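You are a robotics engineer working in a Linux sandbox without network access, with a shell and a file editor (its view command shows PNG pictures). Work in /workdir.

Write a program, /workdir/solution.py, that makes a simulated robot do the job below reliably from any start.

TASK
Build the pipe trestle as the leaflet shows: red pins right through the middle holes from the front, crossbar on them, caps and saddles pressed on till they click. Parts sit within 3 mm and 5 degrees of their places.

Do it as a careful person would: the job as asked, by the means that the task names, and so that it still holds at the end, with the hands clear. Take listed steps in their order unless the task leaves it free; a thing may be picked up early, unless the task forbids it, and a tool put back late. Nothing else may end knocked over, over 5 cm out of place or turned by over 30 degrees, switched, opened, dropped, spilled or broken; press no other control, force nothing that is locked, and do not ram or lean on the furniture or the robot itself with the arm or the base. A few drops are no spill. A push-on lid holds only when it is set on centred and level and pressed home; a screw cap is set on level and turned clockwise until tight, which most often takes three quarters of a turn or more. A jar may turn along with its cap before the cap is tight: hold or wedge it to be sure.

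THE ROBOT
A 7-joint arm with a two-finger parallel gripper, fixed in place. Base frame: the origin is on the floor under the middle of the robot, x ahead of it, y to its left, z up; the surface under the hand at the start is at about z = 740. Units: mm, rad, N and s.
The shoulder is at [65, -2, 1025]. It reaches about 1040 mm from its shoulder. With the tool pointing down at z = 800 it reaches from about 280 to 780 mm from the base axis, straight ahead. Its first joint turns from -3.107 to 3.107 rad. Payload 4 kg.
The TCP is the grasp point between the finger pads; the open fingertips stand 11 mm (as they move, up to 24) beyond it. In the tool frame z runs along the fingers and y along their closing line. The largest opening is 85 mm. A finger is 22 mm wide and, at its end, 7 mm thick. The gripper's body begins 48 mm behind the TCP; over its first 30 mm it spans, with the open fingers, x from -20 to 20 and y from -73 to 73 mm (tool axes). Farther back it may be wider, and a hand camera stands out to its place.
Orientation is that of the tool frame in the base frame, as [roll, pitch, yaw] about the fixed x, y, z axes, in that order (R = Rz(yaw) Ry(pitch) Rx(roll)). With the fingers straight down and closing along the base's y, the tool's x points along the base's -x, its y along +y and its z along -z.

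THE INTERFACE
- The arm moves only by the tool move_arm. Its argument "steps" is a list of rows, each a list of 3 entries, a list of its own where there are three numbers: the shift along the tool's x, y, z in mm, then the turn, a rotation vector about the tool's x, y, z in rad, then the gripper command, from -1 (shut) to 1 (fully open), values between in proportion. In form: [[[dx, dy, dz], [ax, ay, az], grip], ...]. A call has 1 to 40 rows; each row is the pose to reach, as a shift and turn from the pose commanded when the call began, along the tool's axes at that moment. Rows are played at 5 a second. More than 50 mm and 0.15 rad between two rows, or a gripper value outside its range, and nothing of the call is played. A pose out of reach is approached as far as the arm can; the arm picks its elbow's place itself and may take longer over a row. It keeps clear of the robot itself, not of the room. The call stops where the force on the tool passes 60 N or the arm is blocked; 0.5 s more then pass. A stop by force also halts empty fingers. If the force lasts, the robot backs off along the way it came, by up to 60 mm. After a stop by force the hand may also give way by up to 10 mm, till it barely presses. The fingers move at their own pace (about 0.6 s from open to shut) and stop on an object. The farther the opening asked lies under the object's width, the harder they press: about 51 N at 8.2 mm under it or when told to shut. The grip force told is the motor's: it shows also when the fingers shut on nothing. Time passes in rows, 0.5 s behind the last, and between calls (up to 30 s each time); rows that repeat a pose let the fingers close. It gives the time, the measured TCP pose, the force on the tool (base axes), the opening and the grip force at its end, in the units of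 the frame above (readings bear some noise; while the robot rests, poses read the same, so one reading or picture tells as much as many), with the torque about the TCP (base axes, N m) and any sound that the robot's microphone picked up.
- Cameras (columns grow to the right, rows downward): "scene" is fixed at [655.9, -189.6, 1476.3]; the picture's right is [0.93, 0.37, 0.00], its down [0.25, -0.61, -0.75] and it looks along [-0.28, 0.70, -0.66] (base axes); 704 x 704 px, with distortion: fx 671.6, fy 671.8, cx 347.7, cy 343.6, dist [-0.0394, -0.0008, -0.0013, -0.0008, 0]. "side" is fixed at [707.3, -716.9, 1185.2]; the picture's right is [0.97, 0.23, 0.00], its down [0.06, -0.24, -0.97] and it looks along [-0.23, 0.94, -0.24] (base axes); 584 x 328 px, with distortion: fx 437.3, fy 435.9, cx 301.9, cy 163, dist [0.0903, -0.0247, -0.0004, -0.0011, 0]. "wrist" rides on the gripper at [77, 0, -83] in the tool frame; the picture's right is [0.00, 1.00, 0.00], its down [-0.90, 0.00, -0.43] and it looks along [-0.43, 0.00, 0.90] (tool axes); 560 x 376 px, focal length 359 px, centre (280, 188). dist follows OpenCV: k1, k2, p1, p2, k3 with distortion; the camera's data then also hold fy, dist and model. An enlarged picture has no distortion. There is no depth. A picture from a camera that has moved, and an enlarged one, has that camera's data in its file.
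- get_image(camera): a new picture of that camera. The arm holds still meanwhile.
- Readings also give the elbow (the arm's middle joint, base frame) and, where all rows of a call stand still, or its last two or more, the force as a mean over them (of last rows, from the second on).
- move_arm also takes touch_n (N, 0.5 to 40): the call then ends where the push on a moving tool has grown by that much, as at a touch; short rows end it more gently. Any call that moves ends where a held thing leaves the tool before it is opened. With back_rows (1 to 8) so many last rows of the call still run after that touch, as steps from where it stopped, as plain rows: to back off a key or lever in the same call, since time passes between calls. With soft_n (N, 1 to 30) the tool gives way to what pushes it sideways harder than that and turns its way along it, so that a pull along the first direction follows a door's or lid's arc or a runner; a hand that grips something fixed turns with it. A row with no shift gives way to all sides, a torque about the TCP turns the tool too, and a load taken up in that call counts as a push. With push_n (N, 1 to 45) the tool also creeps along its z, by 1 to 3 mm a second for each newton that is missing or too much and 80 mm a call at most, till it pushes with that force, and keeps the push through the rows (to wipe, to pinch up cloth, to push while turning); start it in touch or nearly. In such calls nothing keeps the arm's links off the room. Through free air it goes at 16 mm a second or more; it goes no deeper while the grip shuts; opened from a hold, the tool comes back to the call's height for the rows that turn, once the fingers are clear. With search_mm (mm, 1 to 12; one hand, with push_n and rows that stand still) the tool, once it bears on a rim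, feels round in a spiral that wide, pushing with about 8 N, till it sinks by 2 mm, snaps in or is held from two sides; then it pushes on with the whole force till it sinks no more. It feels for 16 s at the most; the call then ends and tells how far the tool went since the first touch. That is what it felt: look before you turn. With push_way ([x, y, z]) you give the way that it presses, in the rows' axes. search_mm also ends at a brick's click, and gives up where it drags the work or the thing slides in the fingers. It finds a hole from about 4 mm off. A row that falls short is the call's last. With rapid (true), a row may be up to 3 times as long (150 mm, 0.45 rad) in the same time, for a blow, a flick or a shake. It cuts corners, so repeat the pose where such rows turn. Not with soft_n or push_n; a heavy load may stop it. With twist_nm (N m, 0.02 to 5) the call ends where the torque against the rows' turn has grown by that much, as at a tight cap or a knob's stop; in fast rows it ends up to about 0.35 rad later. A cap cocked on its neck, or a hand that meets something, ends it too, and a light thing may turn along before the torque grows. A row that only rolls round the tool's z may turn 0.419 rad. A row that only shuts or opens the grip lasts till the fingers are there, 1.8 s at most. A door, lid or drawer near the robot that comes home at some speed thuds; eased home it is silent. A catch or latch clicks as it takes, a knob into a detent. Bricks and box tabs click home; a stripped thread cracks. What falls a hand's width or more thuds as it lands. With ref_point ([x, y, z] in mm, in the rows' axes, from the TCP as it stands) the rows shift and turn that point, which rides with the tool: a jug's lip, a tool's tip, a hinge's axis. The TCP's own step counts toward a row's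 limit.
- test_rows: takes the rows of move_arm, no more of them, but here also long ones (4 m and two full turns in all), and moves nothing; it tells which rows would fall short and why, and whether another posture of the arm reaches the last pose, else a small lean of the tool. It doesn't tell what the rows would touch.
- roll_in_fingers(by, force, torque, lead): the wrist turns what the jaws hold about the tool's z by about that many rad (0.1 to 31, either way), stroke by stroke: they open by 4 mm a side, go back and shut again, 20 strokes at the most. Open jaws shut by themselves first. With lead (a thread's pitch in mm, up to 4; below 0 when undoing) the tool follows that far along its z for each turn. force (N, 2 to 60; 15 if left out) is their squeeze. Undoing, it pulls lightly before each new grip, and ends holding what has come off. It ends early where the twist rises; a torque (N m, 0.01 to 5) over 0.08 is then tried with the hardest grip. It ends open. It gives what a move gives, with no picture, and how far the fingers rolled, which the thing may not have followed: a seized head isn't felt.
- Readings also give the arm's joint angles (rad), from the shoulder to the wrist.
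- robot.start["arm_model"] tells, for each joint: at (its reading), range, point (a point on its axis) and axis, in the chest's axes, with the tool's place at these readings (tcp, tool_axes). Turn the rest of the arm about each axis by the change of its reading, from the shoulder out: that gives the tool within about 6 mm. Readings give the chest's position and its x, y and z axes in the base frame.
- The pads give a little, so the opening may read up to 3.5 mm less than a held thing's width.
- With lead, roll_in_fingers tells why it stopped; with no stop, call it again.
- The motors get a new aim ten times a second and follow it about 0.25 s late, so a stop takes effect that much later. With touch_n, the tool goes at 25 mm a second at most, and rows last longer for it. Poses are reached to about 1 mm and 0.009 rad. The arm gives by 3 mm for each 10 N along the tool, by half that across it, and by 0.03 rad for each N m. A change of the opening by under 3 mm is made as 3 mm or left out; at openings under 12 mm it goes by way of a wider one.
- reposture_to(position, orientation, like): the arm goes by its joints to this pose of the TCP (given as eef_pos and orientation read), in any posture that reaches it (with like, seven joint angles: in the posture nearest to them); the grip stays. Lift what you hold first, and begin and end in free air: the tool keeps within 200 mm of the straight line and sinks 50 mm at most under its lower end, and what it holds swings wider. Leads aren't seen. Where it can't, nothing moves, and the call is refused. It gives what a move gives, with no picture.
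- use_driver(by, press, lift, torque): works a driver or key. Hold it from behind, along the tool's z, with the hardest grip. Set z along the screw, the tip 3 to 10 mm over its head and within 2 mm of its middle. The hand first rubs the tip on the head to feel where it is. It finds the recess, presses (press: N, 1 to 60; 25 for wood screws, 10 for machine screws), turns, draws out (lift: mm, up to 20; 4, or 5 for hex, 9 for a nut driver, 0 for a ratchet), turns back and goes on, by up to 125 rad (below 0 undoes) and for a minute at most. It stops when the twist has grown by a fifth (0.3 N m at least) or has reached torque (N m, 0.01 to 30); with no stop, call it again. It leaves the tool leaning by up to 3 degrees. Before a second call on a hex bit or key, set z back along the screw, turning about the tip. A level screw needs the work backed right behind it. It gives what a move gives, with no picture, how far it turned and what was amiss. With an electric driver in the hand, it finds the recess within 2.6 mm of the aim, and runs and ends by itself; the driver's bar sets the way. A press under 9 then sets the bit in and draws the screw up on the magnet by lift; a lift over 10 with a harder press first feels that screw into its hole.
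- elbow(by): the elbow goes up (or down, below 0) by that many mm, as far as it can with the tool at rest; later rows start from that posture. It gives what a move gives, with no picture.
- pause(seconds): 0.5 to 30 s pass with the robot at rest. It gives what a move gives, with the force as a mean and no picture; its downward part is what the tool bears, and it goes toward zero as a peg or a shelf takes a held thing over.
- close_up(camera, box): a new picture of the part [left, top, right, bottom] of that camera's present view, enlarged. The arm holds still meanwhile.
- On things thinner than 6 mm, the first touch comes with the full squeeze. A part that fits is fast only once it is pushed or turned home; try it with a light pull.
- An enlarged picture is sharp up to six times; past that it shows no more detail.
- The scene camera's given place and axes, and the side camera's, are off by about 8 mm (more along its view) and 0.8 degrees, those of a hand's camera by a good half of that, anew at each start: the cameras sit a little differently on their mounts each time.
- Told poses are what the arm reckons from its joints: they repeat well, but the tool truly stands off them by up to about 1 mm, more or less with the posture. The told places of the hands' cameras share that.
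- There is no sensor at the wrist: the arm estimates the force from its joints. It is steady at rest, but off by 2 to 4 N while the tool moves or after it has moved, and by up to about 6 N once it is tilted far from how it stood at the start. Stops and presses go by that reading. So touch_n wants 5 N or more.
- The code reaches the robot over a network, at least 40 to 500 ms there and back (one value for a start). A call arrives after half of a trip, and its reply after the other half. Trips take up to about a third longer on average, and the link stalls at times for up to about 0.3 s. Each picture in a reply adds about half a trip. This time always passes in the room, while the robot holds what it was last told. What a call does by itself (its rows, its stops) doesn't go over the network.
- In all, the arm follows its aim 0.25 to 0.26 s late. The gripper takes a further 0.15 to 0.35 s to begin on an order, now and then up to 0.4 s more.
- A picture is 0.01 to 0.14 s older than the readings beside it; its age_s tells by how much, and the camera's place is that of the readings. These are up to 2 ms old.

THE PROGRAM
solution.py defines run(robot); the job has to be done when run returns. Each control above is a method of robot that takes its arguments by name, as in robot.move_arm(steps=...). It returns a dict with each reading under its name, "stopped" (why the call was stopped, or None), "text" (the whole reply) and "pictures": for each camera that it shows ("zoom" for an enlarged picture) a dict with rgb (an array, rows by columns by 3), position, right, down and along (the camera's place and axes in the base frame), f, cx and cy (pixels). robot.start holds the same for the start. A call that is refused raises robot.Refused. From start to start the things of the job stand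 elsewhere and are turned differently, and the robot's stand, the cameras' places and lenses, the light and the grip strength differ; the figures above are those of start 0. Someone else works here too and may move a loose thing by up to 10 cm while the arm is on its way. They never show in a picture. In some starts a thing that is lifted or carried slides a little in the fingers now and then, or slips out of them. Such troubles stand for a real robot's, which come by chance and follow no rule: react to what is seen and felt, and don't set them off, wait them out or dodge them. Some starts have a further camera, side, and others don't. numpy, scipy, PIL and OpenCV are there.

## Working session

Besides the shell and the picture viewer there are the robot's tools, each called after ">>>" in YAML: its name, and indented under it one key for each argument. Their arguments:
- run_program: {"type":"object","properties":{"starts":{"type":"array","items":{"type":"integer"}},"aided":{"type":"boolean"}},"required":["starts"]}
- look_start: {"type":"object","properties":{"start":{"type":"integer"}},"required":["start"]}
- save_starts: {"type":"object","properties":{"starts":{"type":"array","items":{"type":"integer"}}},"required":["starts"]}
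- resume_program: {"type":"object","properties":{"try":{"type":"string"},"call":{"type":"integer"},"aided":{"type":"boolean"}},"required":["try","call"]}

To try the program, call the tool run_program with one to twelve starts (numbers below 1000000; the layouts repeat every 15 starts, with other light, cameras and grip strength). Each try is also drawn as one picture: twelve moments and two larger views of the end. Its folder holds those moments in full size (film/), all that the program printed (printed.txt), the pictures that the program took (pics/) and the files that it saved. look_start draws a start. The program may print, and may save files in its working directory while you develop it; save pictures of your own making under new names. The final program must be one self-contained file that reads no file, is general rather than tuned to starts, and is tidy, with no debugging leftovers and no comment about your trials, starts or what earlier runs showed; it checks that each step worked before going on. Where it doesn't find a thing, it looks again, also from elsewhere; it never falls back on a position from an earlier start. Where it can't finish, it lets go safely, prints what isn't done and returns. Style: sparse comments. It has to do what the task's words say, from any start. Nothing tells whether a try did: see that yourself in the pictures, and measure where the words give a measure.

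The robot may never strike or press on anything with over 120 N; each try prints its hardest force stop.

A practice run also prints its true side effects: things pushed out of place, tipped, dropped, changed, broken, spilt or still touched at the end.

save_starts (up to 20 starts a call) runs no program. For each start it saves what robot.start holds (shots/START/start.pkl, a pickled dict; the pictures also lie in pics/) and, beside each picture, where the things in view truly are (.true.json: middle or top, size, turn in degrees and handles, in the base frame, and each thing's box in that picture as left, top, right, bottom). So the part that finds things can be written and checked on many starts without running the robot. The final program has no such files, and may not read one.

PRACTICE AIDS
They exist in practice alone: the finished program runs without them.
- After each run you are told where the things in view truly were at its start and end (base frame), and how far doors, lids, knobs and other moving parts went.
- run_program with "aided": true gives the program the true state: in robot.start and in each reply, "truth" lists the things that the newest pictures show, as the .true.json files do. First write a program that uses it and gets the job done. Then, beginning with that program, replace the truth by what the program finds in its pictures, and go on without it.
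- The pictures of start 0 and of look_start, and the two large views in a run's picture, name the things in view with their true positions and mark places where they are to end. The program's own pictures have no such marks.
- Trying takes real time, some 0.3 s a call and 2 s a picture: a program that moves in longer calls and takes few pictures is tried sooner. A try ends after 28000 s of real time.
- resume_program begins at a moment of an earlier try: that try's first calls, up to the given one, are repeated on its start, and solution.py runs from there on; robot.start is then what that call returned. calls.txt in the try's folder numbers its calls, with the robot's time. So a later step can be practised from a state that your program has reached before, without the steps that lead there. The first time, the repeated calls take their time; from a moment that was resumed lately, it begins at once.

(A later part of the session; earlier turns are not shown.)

```bash
cd /workdir && ls dev tools && wc -l dev/p*.py && cat tools/drops.sh && tools/drops.sh 017 | head -150
```

```text
dev:
aided.py
base0.py
dbg.py
drops.py
log.py
meas.py
p1_shapes.py
p2_fit.py
p3_arm.py
p4_find.py
p5_grips.py
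p6_scout.py
p7_build.py
pintest.py
sliptest.py
surveyonly.py

tools:
brief.sh
build.py
drops.sh
ed.py
evalscan.py
layouts.py
mont.py
sum.sh
  252 dev/p1_shapes.py
  229 dev/p2_fit.py
  239 dev/p3_arm.py
  268 dev/p4_find.py
  110 dev/p5_grips.py
  257 dev/p6_scout.py
  336 dev/p7_build.py
   27 dev/pintest.py
 1718 total
#!/bin/bash
# drops.sh RUN : what happened after each drop
for d in /workdir/runs/$1_start*; do echo "== $(basename $d) $(tail -n 1 $d/log.txt) $(grep -E 'Stopped|built|Error' $d/printed.txt | head -1)"; python3 - $d/log.txt <<'P'
import re,sys
out=[]
for l in open(sys.argv[1]):
    n=l.split()[0]
    m=re.search(r'!! DROP (\w+) \[(.*)\]',l)
    if m: out.append('\n  %sDROP %s@%s'%(n,m[1],','.join(m[2].replace('.','').split()))); continue
    m=re.search(r'study#(\d+) (\w+) \[(.*?)\] -> (\w+ \((.*?)\) yaw \S+ tilt (\S+) sc (\S+)|None)',l)
    if m: out.append('st%s:'%m[1]+('%s/t%.0f/%s'%(','.join('%.0f'%float(v) for v in m[5].split()),float(m[6]),m[7]) if m[5] else 'x')); continue
    m=re.search(r'!! trouble (?:left |right )?(\w+) (.*)',l)
    if m: out.append(n+('SLIP' if 'slipped' in m[2] else '<'+m[2].replace('the '+m[1]+' ','')+'>')); continue
    m=re.search(r'plan .* cost (\S+) rests (\d+) direct False',l)
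    if m: out.append('R%.0f'%float(m[1])); continue
    m=re.search(r'misfit (?:left |right )?(\w+) short (\S+) aside (\S+) askew (\S+) score (\S+) clicked (\w)',l)
    if m: out.append(m[1][:3]+('' if abs(float(m[2]))<2.5 and float(m[3])<3 and float(m[5])>.65 else '(%.0f %.0f %s)'%(float(m[2]),float(m[3]),m[5]))); continue
    m=re.search(r'^(\[\d+\]) left (\D*) (\S+) ',l)
    if m and float(m[3])>6: out.append('STOP%.0f'%float(m[3])); continue
    if 'untwisted' in l: out.append('UNTWIST')
print('  '+' '.join(out))
P
done
== 017_start14 [451] cpu 98.71 The trestle is built.
  pos pos 
  [93]DROP pin@368,-281,959 [95]SLIP st1:383,-271,762/t9/0.95 pin pin 
  [179]DROP crossbar@416,44,967 [181]SLIP st2:405,29,764/t22/0.84 [197]<lies where no grip suits it> st3:405,29,764/t22/0.85 [213]<lies where no grip suits it> st4:405,29,763/t22/0.82 [230]<lies where no grip suits it> st5:405,29,764/t22/0.84 cro [282]<could not be gripped> cap cap 
  [351]DROP saddle@496,-61,972 [353]SLIP st6:603,-116,758/t90/0.83 R267 sad sad sad
== 017_start35 [259] cpu 70.41 Stopped: the left post could not be fitted. Not done: left post, right post, left pin, right pin, crossbar, left cap, right cap, left saddle, right saddle
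  
  [54]DROP post@375,606,879 [56]SLIP st1:524,601,755/t90/0.91 Rinf [105]<lies where no grip suits it> st2:525,601,755/t90/0.93 Rinf [121]<lies where no grip suits it> st3:524,601,755/t90/0.92 Rinf [136]<lies where no grip suits it> st4:524,601,755/t90/0.92 Rinf [151]<lies where no grip suits it> st5:524,601,755/t90/0.91 Rinf [167]<lies where no grip suits it> st6:524,601,755/t90/0.89 Rinf [182]<lies where no grip suits it> st7:524,601,755/t90/0.92 Rinf [197]<lies where no grip suits it> st8:524,601,755/t90/0.91 Rinf [212]<lies where no grip suits it> st9:525,601,755/t90/0.82 Rinf [227]<lies where no grip suits it> st10:524,601,755/t90/0.81 Rinf [242]<lies where no grip suits it> st11:524,601,755/t90/0.92 Rinf [257]<lies where no grip suits it>
== 017_start36 [560] cpu 63.27 The trestle is built.
  UNTWIST 
  [55]DROP post@475,474,906 [57]SLIP st1:464,617,755/t90/0.86 R527 R263 pos pos pin 
  [193]DROP pin@582,193,844 [195]SLIP pin(7 2 0.99) pin 
  [254]DROP crossbar@285,441,937 [256]SLIP st2:x st3:x st4:x cro 
  [359]DROP cap@618,290,809 [361]SLIP st5:662,250,750/t179/0.98 R445 [403]<is not where it was> cap cap 
  [472]DROP saddle@507,357,973 [474]SLIP R120 sad R111 sad
== 017_start38 [283] cpu 88.69 Stopped: the crossbar could not be fitted. Not done: crossbar, left cap, right cap, left saddle, right saddle
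  pos pos pin pin 
  [144]DROP crossbar@407,370,967 [146]SLIP [167]<lies where no grip suits it> [178]<lies where no grip suits it> [190]<lies where no grip suits it> [200]<lies where no grip suits it> [212]<lies where no grip suits it> [223]<lies where no grip suits it> [235]<lies where no grip suits it> [247]<lies where no grip suits it> [258]<lies where no grip suits it> [269]<lies where no grip suits it> [281]<lies where no grip suits it>
== 017_start41 [489] cpu 113.87 Stopped: the right pin could not be fitted. Not done: right pin, crossbar, left cap, right cap, left saddle, right saddle
  st1:685,230,756/t0/0.98 
  [61]DROP post@381,295,907 [63]SLIP pos pos 
  [122]DROP pin@502,81,958 [124]SLIP pin [220]<no pin is to be seen> st2:x [251]<no pin is to be seen> [276]<no pin is to be seen> [298]<no pin is to be seen> [321]<no pin is to be seen> [345]<no pin is to be seen> [367]<no pin is to be seen> [390]<no pin is to be seen> [410]<no pin is to be seen> st3:x [441]<no pin is to be seen> [464]<no pin is to be seen> [488]<no pin is to be seen>
```

```bash
cd /workdir && cat dev/p1_shapes.py dev/p3_arm.py
```

```text
"""Builds the pipe trestle: posts, pins, crossbar, caps and saddles, in the leaflet's order."""
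import contextlib
import itertools

import cv2
import numpy as np
from scipy.spatial.transform import Rotation

EX, EY, EZ = np.eye(3)
TABLE_Z = 740.0

# Sizes of the kit (mm). In the foot's frame x runs along it and the front is at -y.
POST_X, SADDLE_X = 100.0, 36.0
PLATE_TOP, SOCKET_TOP, POST_LENGTH, MIDDLE_HOLE = 12.0, 54.0, 170.0, 95.0
PIN_SEAT, PIN_TIP, PIN_REST = 38.0, 68.0, 6.0
BAR_TOP, CAP_PLUG, SADDLE_LEG = 33.0, 12.0, 17.0


def rot(vector):
    return Rotation.from_rotvec(vector).as_matrix()


def rotvec(R):
    return Rotation.from_matrix(R).as_rotvec()


def frame(p=(0, 0, 0), R=None):
    T = np.eye(4)
    T[:3, 3] = p
    if R is not None:
        T[:3, :3] = R
    return T


def turn(axis, angle):
    return frame(R=rot(np.asarray(axis, float) * angle))


def flat(x, y, z, yaw):
    return frame((x, y, z), rot(EZ * yaw))


def inverse(T):
    return frame(-T[:3, :3].T @ T[:3, 3], T[:3, :3].T)


def carry(T, points):
    return np.asarray(points, float) @ T[:3, :3].T + T[:3, 3]


def shifted(T, by):
    return frame(T[:3, 3] + by, T[:3, :3])


def unit(v):
    return v / (np.linalg.norm(v, axis=-1, keepdims=True) + 1e-12)


def wrap(angle):
    return (angle + np.pi) % (2 * np.pi) - np.pi


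def yaw_of(T):
    return np.arctan2(T[1, 0], T[0, 0])


def apart(A, B):
    """Distance and angle between two poses."""
    return np.linalg.norm(A[:3, 3] - B[:3, 3]), np.linalg.norm(rotvec(A[:3, :3].T @ B[:3, :3]))


# ---------------------------------------------------------------- shapes

# Pairs of colour mixes, one of which rises across an edge from outside to inside. ANY takes whatever change there is.
ANY, LIGHT, DARK, BLUE, RED = np.tile([(0, 0, 0), (.59, .59, .59), (-.59, -.59, -.59), (-.3, -.7, 1), (1, -1.3, 0)], 2)
BLACK = np.array([1, -2, 1, -.1, -.1, -.25])


def span(x, y, z):
    """A box as its low and high corner; a single number is a width about zero."""
    return np.array([(-s / 2, s / 2) if np.isscalar(s) else s for s in (x, y, z)], float).T


def corners(box):
    return np.array(list(itertools.product(*box.T)))


def rounded(box, r, axes=(0, 1, 2)):
    """Hull points of a box with its edges rounded across the given axes."""
    mask = np.isin(np.arange(3), axes)
    ways = unit(np.array([w for w in itertools.product((0, 1, 2), repeat=3) if any(w * mask)]) * mask)
    ways = np.unique(ways.round(6), axis=0)
    middle, half = box.mean(0), (box[1] - box[0]) / 2
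    return np.vstack([middle + s * (half - r * mask + r * ways) for s in corners(span(2, 2, 2))])


def lathe(*rings):
    """Hull points of a solid of revolution about y, from (y, radius) rings."""
    a = np.linspace(0, 2 * np.pi, 32, endpoint=False)
    return np.vstack([np.c_[r * np.cos(a), np.full_like(a, y), r * np.sin(a)] for y, r in rings])


def loop(points, inward, T, colour):
    """Edge samples on the xy plane of T, as rows of point, tangent, inward way, facing way and colour."""
    inward = inward @ T[:3, :3].T
    facing = np.tile(T[:3, 2], (len(points), 1))
    return np.hstack([carry(T, points), np.cross(inward, facing), inward, facing, np.tile(colour, (len(points), 1))])


def oblong(w, h, T, colour, step=3.0, corner=3.0, sides=(0, 1, 2, 3)):
    points, inward = [], []
    for side in sides:
        out, along = rot(EZ * side * np.pi / 2)[:, :2].T
        depth, length = (w, h) if side % 2 == 0 else (h, w)
        for s in np.linspace(corner - length / 2, length / 2 - corner, max(2, int(length / step))):
            points.append(out * depth / 2 + along * s)
            inward.append(-out)
    return loop(np.array(points), np.array(inward), T, colour)


def circle(r, T, colour, count=10):
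    a = np.linspace(0, 2 * np.pi, count, endpoint=False)
    out = np.c_[np.cos(a), np.sin(a), 0 * a]
    return loop(out * r, -out, T, colour)


class Shape:
    """Convex pieces that make the outline, drawn edges, and boxes that hide things and stand in the way.

    rests are the ways it can lie on the table, as turns in degrees about x and y; the first is the usual one.
    """

    def __init__(self, pieces, edges, boxes, symmetry=1, rests=((0, 0),)):
        self.pieces, self.boxes, self.symmetry = pieces, boxes, symmetry
        self.edges = np.vstack(edges) if edges else np.zeros((0, 18))
        self.turns = [turn(EZ, 2 * np.pi * k / symmetry) for k in range(symmetry)]
        self.rests = [rot(np.radians((*rest, 0))) for rest in rests]
        self.corners = np.vstack([corners(b) for b in boxes])
        self.hull = np.vstack([points for points, _ in pieces]) if pieces else self.corners
        self.middle = (self.corners.min(0) + self.corners.max(0)) / 2
        self.radius = np.linalg.norm(self.corners - self.middle, axis=1).max()

    def resting(self, R, xy=(0, 0), floor=0.0):
        """The pose, turned by R, with the middle over xy and the lowest point this far over the table."""
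        return frame((*(xy - (R @ self.middle)[:2]), TABLE_Z + floor - (self.hull @ R[2]).min()), R)


def foot_shape():
    edges = [oblong(90.3, 18.3, frame((0, -30, PLATE_TOP + .2)), LIGHT, corner=2)]
    boxes = [span(300, 90, (0, PLATE_TOP))]
    for x in (-POST_X, POST_X):
        edges.append(oblong(33.8, 33.8, frame((x, 0, SOCKET_TOP)), DARK, step=4, corner=4))
        boxes.append(span((x - 19, x + 19), 38, (PLATE_TOP, SOCKET_TOP)))
    edges.append(oblong(299.6, 89.6, frame((0, 0, PLATE_TOP - .5)), ANY, step=8))
    return Shape([], edges, boxes)


def post_shape():
    body = span(30, 30, (0, POST_LENGTH))
    edges = []
    for end in (frame((0, 0, POST_LENGTH)), turn(EX, np.pi)):
        edges += [oblong(30.1, 30.1, end, ANY, corner=4), oblong(26, 26, end, DARK, step=2)]
    for side, z in itertools.product(range(4), (MIDDLE_HOLE - 25, MIDDLE_HOLE, MIDDLE_HOLE + 25)):
        edges.append(circle(4.7, turn(EZ, side * np.pi / 2) @ frame((15, 0, z)) @ turn(EY, np.pi / 2), ANY, 14))
    return Shape([(rounded(body, 3, (0, 1)), ANY)], edges, [body], 4, ((0, 0), (90, 0), (180, 0)))


def bar_shape():
    tube = span(163, 30, (3, BAR_TOP))
    pieces, boxes = [(rounded(tube, 2.5, (1, 2)), ANY)], [tube]
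    edges = [oblong(160, 28.4, frame((0, 0, BAR_TOP - .3)), LIGHT, step=5, sides=(1, 3))]
    for s in (-1, 1):
        sleeve = span((s * POST_X - 18.5, s * POST_X + 18.5), 37, (0, 36))
        pieces.append((rounded(sleeve, 3, (0, 1)), ANY))
        boxes.append(sleeve)
        for end in (frame((s * POST_X, 0, 36)), frame((s * POST_X, 0, 0)) @ turn(EX, np.pi)):
            edges += [oblong(37.1, 37.1, end, ANY, corner=4), oblong(32.4, 32.4, end, DARK)]
        edges.append(oblong(16.6, 8.6, frame((s * SADDLE_X, 0, BAR_TOP)), DARK, step=2, corner=2))
    return Shape(pieces, edges, boxes, 2, ((0, 0), (90, 0), (180, 0)))


def pin_shape():
    """The shaft mirrors its surroundings, so only its collar and tip count toward the outline."""
    pieces = [(lathe((-15, 7.3), (-14.5, 8.5), (-13.2, 9), (13.2, 9), (14.5, 8.5), (15, 7.3)), RED),
              (lathe((15, 5.5), (23, 5.5)), ANY), (lathe((23, 4), (57, 4)), None),
              (lathe((56, 3.9), (62, 3.9), (PIN_TIP, 1.5)), ANY)]
    edges = [circle(5.5, frame((0, 15, 0)) @ turn(EX, -np.pi / 2), -RED, 24),
             circle(8.9, frame((0, -13.8, 0)) @ turn(EX, np.pi / 2), ANY, 36)]
    boxes = [span(18, (-14, 15), 18), span(7.5, (15, PIN_TIP), 7.5)]
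    return Shape(pieces, edges, boxes, 1, ((0, 0), (-5.3, 0)))


def cap_shape():
    head, plug = span(34, 34, (CAP_PLUG, 21)), span(25, 25, (0, CAP_PLUG))
    pieces = [(rounded(head, 2), BLACK), (rounded(plug, 1), BLACK)]
    return Shape(pieces, [], [head, plug], 4, ((0, 0), (72, 0), (90, 0), (180, 0)))


def saddle_shape():
    profile = [(0, 21.5), (5, 22.2), (10, 24.6), (13, 27.2), (15.7, 31), (20, 31)]
    pieces = []
    for s in (-1, 1):
        for (x0, z0), (x1, z1) in zip(profile, profile[1:]):
            section = [(x0, SADDLE_LEG), (x1, SADDLE_LEG), (x1, z1), (x0, z0)]
            pieces.append((np.array([(s * x, y, z) for x, z in section for y in (-18.4, 18.4)]), BLUE))
        section = [(18.4, SADDLE_LEG), (15.4, SADDLE_LEG), (15.4, 4), (17.4, 0), (18.4, 0)]
        pieces.append((np.array([(x, s * y, z) for y, z in section for x in (-14, 14)], float), BLUE))
    boxes = [span(40, 37, (SADDLE_LEG, 31)), span(28, 37, (0, SADDLE_LEG))]
    return Shape(pieces, [], boxes, 2, ((0, 0), (90, 0), (0, 90), (0, 70), (180, 0)))


def leaflet_shape():
    edges = [oblong(420, 300, frame(), ANY, step=16, sides=(0, 1, 2)), oblong(420, 300, frame(), LIGHT, step=12, sides=(3,))]
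    return Shape([], edges, [span(420, (-150, -90), (-10.5, 0)), span(420, (-90, 150), (-10.5, 0))], rests=((60, 0),))


SHAPES = dict(foot=foot_shape(), post=post_shape(), crossbar=bar_shape(), pin=pin_shape(),
              cap=cap_shape(), saddle=saddle_shape(), leaflet=leaflet_shape())


def tip_reach(width):
    """How far the fingertips stand beyond the TCP at this opening."""
    return np.interp(width, (0, 18, 30, 45, 60, 72, 85), (24, 23.8, 23.2, 21.5, 18.6, 15.4, 11))


def hand_boxes(width):
    """The hand in the tool frame; the first two boxes are the pads."""
    w, tip = width / 2, tip_reach(width)
    finger = [(22, 0, 7, tip - 38, tip), (16, 7, 13.5, tip - 38, tip - 6), (30, 0, 32, tip - 58, tip - 36)]
    boxes = [span(x, sorted((s * (w + a), s * (w + b))), (z0, z1)) for x, a, b, z0, z1 in finger for s in (-1, 1)]
    return boxes + [span(30, 104 + width / 2, (-55, -38)), span(40, 124 + width / 4, (-100, -50)),
                    span(80, 80, (-350, -96)), span((-54, -30), 34, (-126, -81)),
                    span((62, 101), 36, (-120, -80)), span((36, 82), 92, (-178, -104))]


class Thing:
    def __init__(self, kind, T):
        self.kind, self.shape, self.T = kind, SHAPES[kind], T
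        self.placed = False
        self.score = self.evidence = 0.0

    @property
    def middle(self):
        return carry(self.T, self.shape.middle)

    @property
    def body(self):
        """The middle of the thing, or of a pin's handle."""
        return self.T[:3, 3] if self.kind == "pin" else self.middle

    def solids(self):
        return [(self.T, box) for box in self.shape.boxes]


# ---------------------------------------------------------------- moving the arm

SHOULDER = np.array([60, 0, 1025.0])
UPPER_ARM, FOREARM, WRIST = 420.8, 314.4, 309.5
LONGEST = 716.0
DOWN = turn(EX, np.pi)
MOUNT = frame((77, 0, -83), Rotation.from_matrix([[0, -.9027, -.4303], [1, 0, 0], [0, -.4303, .9027]]).as_matrix())


class Trouble(Exception):
    """A step did not go as planned."""


class Lost(Trouble):
    """A thing is not where it was thought to be."""

    def __init__(self, thing, how):
        super().__init__(f"the {thing.kind} {how}")
        self.thing = thing


def posture(T):
    """Stretch of the arm, twist and bend of the wrist and roll of the hand, with the elbow up."""
    def dot(a, b):
        return np.clip((a * b).sum(-1), -1, 1)

    x, y, z, at = np.moveaxis(np.asarray(T)[..., :3, :], -1, 0)
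    way = at - WRIST * z - SHOULDER
    stretch, side = np.linalg.norm(way, axis=-1), unit(np.cross(EZ, way))
    sag = np.arccos(np.clip((FOREARM ** 2 + stretch ** 2 - UPPER_ARM ** 2) / (2 * FOREARM * stretch), -1, 1))[..., None]
    forearm = unit(way) * np.cos(sag) + np.cross(side, unit(way)) * np.sin(sag)
    hinge = unit(np.cross(forearm, z))
    return stretch, np.arccos(dot(hinge, side)), np.arccos(dot(forearm, z)), np.arctan2(dot(hinge, x), -dot(hinge, y))


def reachable(T, slack=0.0):
    stretch, twist, bend, roll = posture(T)
    return ((stretch > 270 - 200 * slack) & (stretch < LONGEST + 50 * slack) & (twist < 1.4 + 2 * slack)
            & (bend > .3 - slack) & (bend < 1.95 + slack) & (np.abs(roll) < 2.97 + slack))


def polar(T):
    """A tool pose as bearing, radius, height, lean (two) and spin; at spin 0 the camera points outward."""
    x, y = T[:2, 3] - SHOULDER[:2]
    bearing = np.arctan2(y, x)
    R = (turn(EZ, -bearing) @ T @ DOWN)[:3, :3]
    lean = unit(np.cross(EZ, R[:, 2])) * np.arccos(np.clip(R[2, 2], -1, 1))
    return np.array([bearing, np.hypot(x, y), T[2, 3], lean[0], lean[1], yaw_of(rot(-lean) @ R)])


def wound(T, roll):
    """The polar form with the spin on the same turn as the hand's last joint."""
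    c = polar(T)
    c[5] = roll + wrap(c[5] - roll)
    return c


def from_polar(c):
    bearing, radius, z, lean_x, lean_y, spin = c
    return flat(*SHOULDER[:2], 0, bearing) @ frame((radius, 0, z), rot((lean_x, lean_y, 0))) @ turn(EZ, spin) @ DOWN


def leaned(T):
    """The pose, leaned about the TCP as far as it takes to keep the wrist within reach."""
    way = T[:3, 3] - SHOULDER
    far = np.linalg.norm(way)
    most = np.arccos(np.clip((far ** 2 + WRIST ** 2 - LONGEST ** 2) / (2 * far * WRIST), -1, 1))
    excess = max(0.0, np.arccos(np.clip(T[:3, 2] @ way / far, -1, 1)) - most)
    return frame(T[:3, 3], rot(unit(np.cross(T[:3, 2], way)) * excess) @ T[:3, :3])


def line(A, B, step=30.0, angle=.11):
    distance, swing = apart(A, B)
    count = int(max(distance / step, swing / angle)) + 1
    spin = rotvec(A[:3, :3].T @ B[:3, :3])
    return [frame(A[:3, 3] + (B - A)[:3, 3] * s, A[:3, :3] @ rot(spin * s)) for s in np.arange(1, count + 1) / count]


def arc(a, b):
    change = np.abs(b - a)
    length = np.linalg.norm([change[0] * max(a[1], b[1]), change[1], change[2]])
    count = int(max(length / 30, (change[0] + change[5] + np.hypot(change[3], change[4])) / .11)) + 1
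    return [leaned(from_polar(a + (b - a) * s)) for s in np.arange(1, count + 1) / count]


def clearance(poses, carried, fixed, enough=40.0):
    """For each pose, the least gap between the solids carried there and the fixed ones."""
    def spread(T, boxes):
        halves = (T[..., :3, :3] * (boxes[:, 1] - boxes[:, 0])[:, None] / 2).reshape(-1, 3, 3)
        return ((T[..., :3, :3] * boxes.mean(1)[:, None]).sum(-1) + T[..., :3, 3]).reshape(-1, 3), halves

    least = np.full(len(poses), float(enough))
    if not (len(poses) and carried and fixed):
        return least
    a, A = spread(np.array(poses)[:, None] @ np.array([T for T, _ in carried]), np.array([b for _, b in carried]))
    b, B = spread(np.array([T for T, _ in fixed]), np.array([b for _, b in fixed]))
    i, j = np.nonzero((np.abs(a[:, None] - b) - np.abs(A).sum(2)[:, None] - np.abs(B).sum(2)).max(2) < enough)
    u, v = A[i].transpose(0, 2, 1), B[j].transpose(0, 2, 1)
    axes = unit(np.hstack([u, v, np.cross(u[:, :, None], v[:, None]).reshape(-1, 9, 3) + 1e-6]))
    gaps = np.abs(axes @ (a[i] - b[j])[..., None])[..., 0] - np.abs(axes @ A[i]).sum(2) - np.abs(axes @ B[j]).sum(2)
    np.minimum.at(least, i // len(carried), gaps.max(1))
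    return least


def backed(T, distance):
    return T @ frame((0, 0, -distance))


def route(A, roll, B, carried, fixed):
    """Poses from A to B: straight if that is short and free, else over the top of what stands between."""
    def free(poses, margin):
        return clearance(poses, carried, fixed, margin + 1).min() > margin

    def crest(c, height, inward, lean):
        return np.r_[c[0], max(c[1] - inward, min(c[1], 330)), height, c[3:5] * lean, c[5]]

    first, last = clearance([A, B], carried, fixed) - 1.5
    a, b = wound(A, roll), wound(B, posture(B)[3])
    if apart(A, B)[0] < 150 and free(arc(a, b), min(first, last, 25)) and reachable(arc(a, b), .1).all():
        return arc(a, b)
    for wanted, back, slack in ((25, 0, .1), (12, 60, .1), (4, 30, .1), (12, 0, 9), (4, 30, 9)):
        start, end = wound(backed(A, back), a[5]), wound(backed(B, back), b[5])
        for rise, inward, lean in itertools.product(range(0, 400, 25), (0, 70, 140), (1, .4)):
            height = max(start[2], end[2]) + rise
            up, over = crest(start, height, inward, lean), crest(end, height, inward, lean)
            across = arc(up, over)
            if height > 1280 or not free(across, wanted):
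                continue
            leave, arrive = arc(start, up), arc(over, end)
            if back:
                leave, arrive = arc(a, start) + leave, arrive + arc(end, b)
            if (free(leave, min(first, wanted / 2)) and free(arrive, min(last, wanted / 2))
                    and reachable(leave + across + arrive, slack).all()):
                return leave + across + arrive
    raise Trouble("there is no free way for the hand")


def hand(width):
    return [(frame(), box) for box in hand_boxes(width)]


class Arm:
    def __init__(self, robot):
        self.robot = robot
        self.opening, self.clicks = 85.0, 0
        self.held, self.in_hand, self.held_width = None, None, 0.0
        self.read(robot.start)
        self.aim = self.T

    def read(self, reply):
        self.T = frame(reply["eef_pos"], Rotation.from_euler("xyz", reply["orientation"]).as_matrix())
        self.width, self.joints = reply["gripper_width"], reply["joint angles"]
        self.clicks += any(line.startswith("heard") and ("snap" in line or "click" in line)
                           for line in reply["text"].splitlines())
        self.force = np.array(reply["contact_force"], float)  #dbg
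        if self.held:
            self.held.T = self.T @ self.in_hand

    def solids(self):
        width = self.width if self.held else max(self.width, self.opening)
        return hand(width) + ([(self.in_hand, box) for box in self.held.shape.boxes] if self.held else [])

    def play(self, poses, rest=0, **options):
        """Goes through the poses and tells whether the last one was reached."""
        poses = list(poses) + list(poses[-1:]) * rest
        grip = float(np.clip(self.opening / 42.5 - 1, -1, 1))
        while poses:
            count = 22 if len(poses) > 25 else len(poses)
            batch, poses = poses[:count], poses[count:]
            steps = [inverse(self.aim) @ T for T in batch]
            rows = [[T[:3, 3].tolist(), rotvec(T[:3, :3]).tolist(), grip] for T in steps]
            try:
                reply = self.robot.move_arm(steps=rows, **options)
            except self.robot.Refused as refusal:
                raise Trouble(f"a move was refused: {refusal}") from None
            self.read(reply)
            log_move(self, batch, options, reply)  #dbg
            distance, angle = apart(self.T, batch[-1])
            short = reply["stopped"] or "out of reach" in reply["text"]
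            self.aim = self.T if short or (rest and not poses and (distance > 3 or angle > .025)) else batch[-1]
            if self.held and ("left the tool" in reply["text"] or self.width < self.held_width - 6):
                self.lose()
            if short:
                return False
        return True

    def lose(self):
        part, self.held = self.held, None
        self.set_opening(self.held_width)
        raise Lost(part, "slipped out of the fingers")

    def slide(self, T, step=15.0, rest=1, **options):
        return self.play(line(self.aim, T, step), rest, **options)

    def set_opening(self, opening):
        self.opening = opening
        self.play([self.aim], 2)

    def press(self, way, force):
        """Presses with this force; the commanded pose then lies beyond the tool by what the arm gives."""
        self.play([self.aim], 5, push_n=force, push_way=(way @ self.aim[:3, :3]).tolist())
        self.aim = shifted(self.T, way * force * .55)

    def reach(self, T, rest=3):
        for _ in range(3):
            self.slide(T, rest=rest)
            if np.allclose(self.aim, T):
                return
        raise Trouble("the hand did not get to its place")

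    def trim(self, T, point=(0, 0, 0)):
        """Corrects the aim until this point of the tool reads where the pose T has it."""
        self.reach(T)
        for _ in range(3):
            spin = rotvec(T[:3, :3] @ self.T[:3, :3].T)
            spin *= np.abs(spin) > .005
            at = carry(self.T, point)
            shift = carry(T, point) - at
            if np.abs(shift).max() < .6 and not spin.any():
                break
            self.play([frame(at + shift, rot(spin)) @ shifted(self.aim, -at)], 3)
            self.aim = T

    def raise_elbow(self):
        if abs(self.joints[2]) > .45:
            with contextlib.suppress(self.robot.Refused):
                self.read(self.robot.elbow(by=200))

    def untwist(self):
        """Changes to the plain posture of the arm, with the tool ending where it is."""
        bearing, *_, spin = polar(self.T)
        with contextlib.suppress(self.robot.Refused):
            self.read(self.robot.reposture_to(
                position=self.T[:3, 3].tolist(), orientation=Rotation.from_matrix(self.T[:3, :3]).as_euler("xyz").tolist(),
                like=[float(bearing), .3, 0, 1.45, 0, 1.4, float(spin)]))
            self.aim = self.T
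            log("!! untwisted", np.array(self.joints))  #dbg
```

```bash
cd /workdir && cat dev/p5_grips.py
```

```text
# ---------------------------------------------------------------- grips and places

PLAY, HOVER = 16.0, 70.0


class Grip:
    """Tool poses in a part's frame: the fingers close along one of its axes and reach past a point by bite."""

    def __init__(self, kind, point, axis, width, bite, cost=0.0):
        self.point, self.width, self.cost = np.array(point, float), width, cost
        across = frame(point) @ (turn(EZ, np.pi / 2), frame(), turn(EX, np.pi / 2))[axis]
        poses = []
        for flip, tilt in itertools.product((0, np.pi), np.radians(np.arange(-180, 180, 7.5))):
            askew = abs(wrap(4 * tilt)) / 4
            depth = (bite - 11 * np.sin(askew)) / np.cos(askew) - tip_reach(width)
            poses.append(across @ turn(EZ, flip) @ DOWN @ turn(EY, tilt) @ frame((0, 0, depth)))
        self.poses = np.array(poses)[clearance(poses, hand(width + 4), Thing(kind, frame()).solids()) > 1.5]


class Kind:
    """How a kind of part is held, goes in and is pushed home.

    It goes in along way, from depth before its seat, with the point lead first. variants are the poses, each with
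    a cost, in which it may be left at its seat, and nudges are changes of aim to try where it does not go in.
    swings are angles by which it may have turned in the fingers, and stages are depths at which to stop and look.
    """

    def __init__(self, name, count, grips, pushes, depth, clicks=False, way=-EZ, lead=(0, 0, 0), standoff=30.0,
                 variants=None, nudges=None, swings=(), stages=()):
        self.count, self.depth, self.clicks, self.way, self.lead, self.standoff = count, depth, clicks, way, lead, standoff
        self.swings, self.stages = swings, stages
        self.grips, self.pushes = ([Grip(name, *g) for g in given] for given in (grips, pushes))
        self.variants = variants or [(S, 0) for S in SHAPES[name].turns]
        self.nudges = nudges or [frame((x, y, 0)) for x, y in ((0, 0), (0, 0), (1.5, 0), (-1.5, 0), (0, 1.5), (0, -1.5))]


KIT = dict(
    crossbar=Kind("crossbar", 1, [((x, 0, 18), axis, 30, bite, abs(x) + 13 - bite) for x in (0, 25, -25)
                                  for axis, bite in ((1, 13), (2, 13), (2, 0))],
                  [((0, 0, BAR_TOP), axis, 0, -3) for axis in (0, 1)], 71, swings=(0, .06, -.06, .14, -.14)),
    post=Kind("post", 2, [((0, 0, z), axis, 30, 10, (140 - z) / 4) for z in (140, 105, 65) for axis in (0, 1)],
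              [((0, 0, POST_LENGTH), axis, 22, -3) for axis in (0, 1)], SOCKET_TOP - PLATE_TOP, swings=(0, .06, -.06, .14, -.14, .25)),
    pin=Kind("pin", 2, [((0, y, 0), 0, 18, bite, cost + 60 - 10 * bite) for y, cost in ((-4, 0), (-10, 10)) for bite in (6, 4)],
             [((0, -31, 0), 0, 0, 6)], 45,
             way=EY, lead=(0, PIN_TIP, 0), standoff=14.0,
             variants=[(frame((0, -short, 0)) @ turn(EY, roll), 3 * short + 70 * abs(roll))
                       for short in (0, 10) for roll in (0, .2, -.2, .4, -.4)],
             nudges=[frame(), turn(EX, .03)], swings=(.03, .1, .17, .25, .35, .5), stages=(9, 37)),
    saddle=Kind("saddle", 2, [((0, 0, 18), 1, 37, 13), ((0, 0, 18), 1, 37, 9, 4), ((0, 0, 24), 0, 40, 12, 4),
                              ((0, 0, 24), 0, 40, 4, 14)], [((0, 0, 31), 0, 0, -2)], SADDLE_LEG, clicks=True),
    cap=Kind("cap", 2, [((0, 0, z), axis, width, bite, cost) for axis in (0, 1)
                        for z, width, bite, cost in ((16.5, 34, 10.5, 0), (16.5, 34, 2, 25), (6, 25, 4, 15))],
             [((0, 0, 21), axis, 0, -3) for axis in (0, 1)], CAP_PLUG, clicks=True))


class Place:
    """Where a part belongs: on which things, at x along the foot."""

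    def __init__(self, kind, x, foot, bases=()):
        self.kind, self.x, self.foot, self.bases = kind, x, foot, bases
        self.part, self.clicked = None, False

    def __str__(self):
        return {-1: "left ", 0: "", 1: "right "}[np.sign(self.x)] + self.kind

    @property
    def hosts(self):
        return [base.part for base in self.bases] or [self.foot]

    @property
    def goal(self):
        T = self.hosts[0].T
        if self.kind == "post":
            return T @ frame((self.x, 0, PLATE_TOP))
        if self.kind == "pin":
            return frame(T[:3, 3], self.foot.T[:3, :3]) @ frame((0, -PIN_SEAT, MIDDLE_HOLE))
        if self.kind == "crossbar":
            a, b = (post.T[:3, 3] for post in self.hosts)
            return flat(*(a + b) / 2, np.arctan2(*(b - a)[1::-1])) @ frame((0, 0, MIDDLE_HOLE + 4.5))
        return T @ frame((0, 0, POST_LENGTH - CAP_PLUG) if self.kind == "cap" else (self.x, 0, BAR_TOP - SADDLE_LEG))

    @property
    def way(self):
        return self.goal[:3, :3] @ KIT[self.kind].way

    def mouth(self, host):
        """Points round the spot of a host that takes the part."""
        x, z = dict(foot=(self.x, SOCKET_TOP), post=(0, POST_LENGTH), crossbar=(self.x, BAR_TOP))[host.kind]
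        return carry(host.T, [(x + a, b, z) for a in (-19, 19) for b in (-19, 19)])

    def misfit(self, part):
        """How far the part stands short of its seat, beside it and askew."""
        offset = self.goal[:3, 3] - part.T[:3, 3]
        short = offset @ self.way
        askew = min(apart(self.goal @ S, part.T)[1] for S in part.shape.turns)
        return short, np.linalg.norm(offset - short * self.way), askew


def places_on(foot):
    posts = [Place("post", x, foot) for x in (-POST_X, POST_X)]
    pins, caps = ([Place(kind, post.x, foot, [post]) for post in posts] for kind in ("pin", "cap"))
    bar = Place("crossbar", 0, foot, posts)
    return [*posts, *pins, bar, *caps, *(Place("saddle", x, foot, [bar]) for x in (-SADDLE_X, SADDLE_X))]


def top_spots(thing):
    points = carry(thing.T, thing.shape.corners[:8] if thing.kind == "pin" and thing.placed else thing.shape.corners)
    return points[points[:, 2] > points[:, 2].max() - 22]
```

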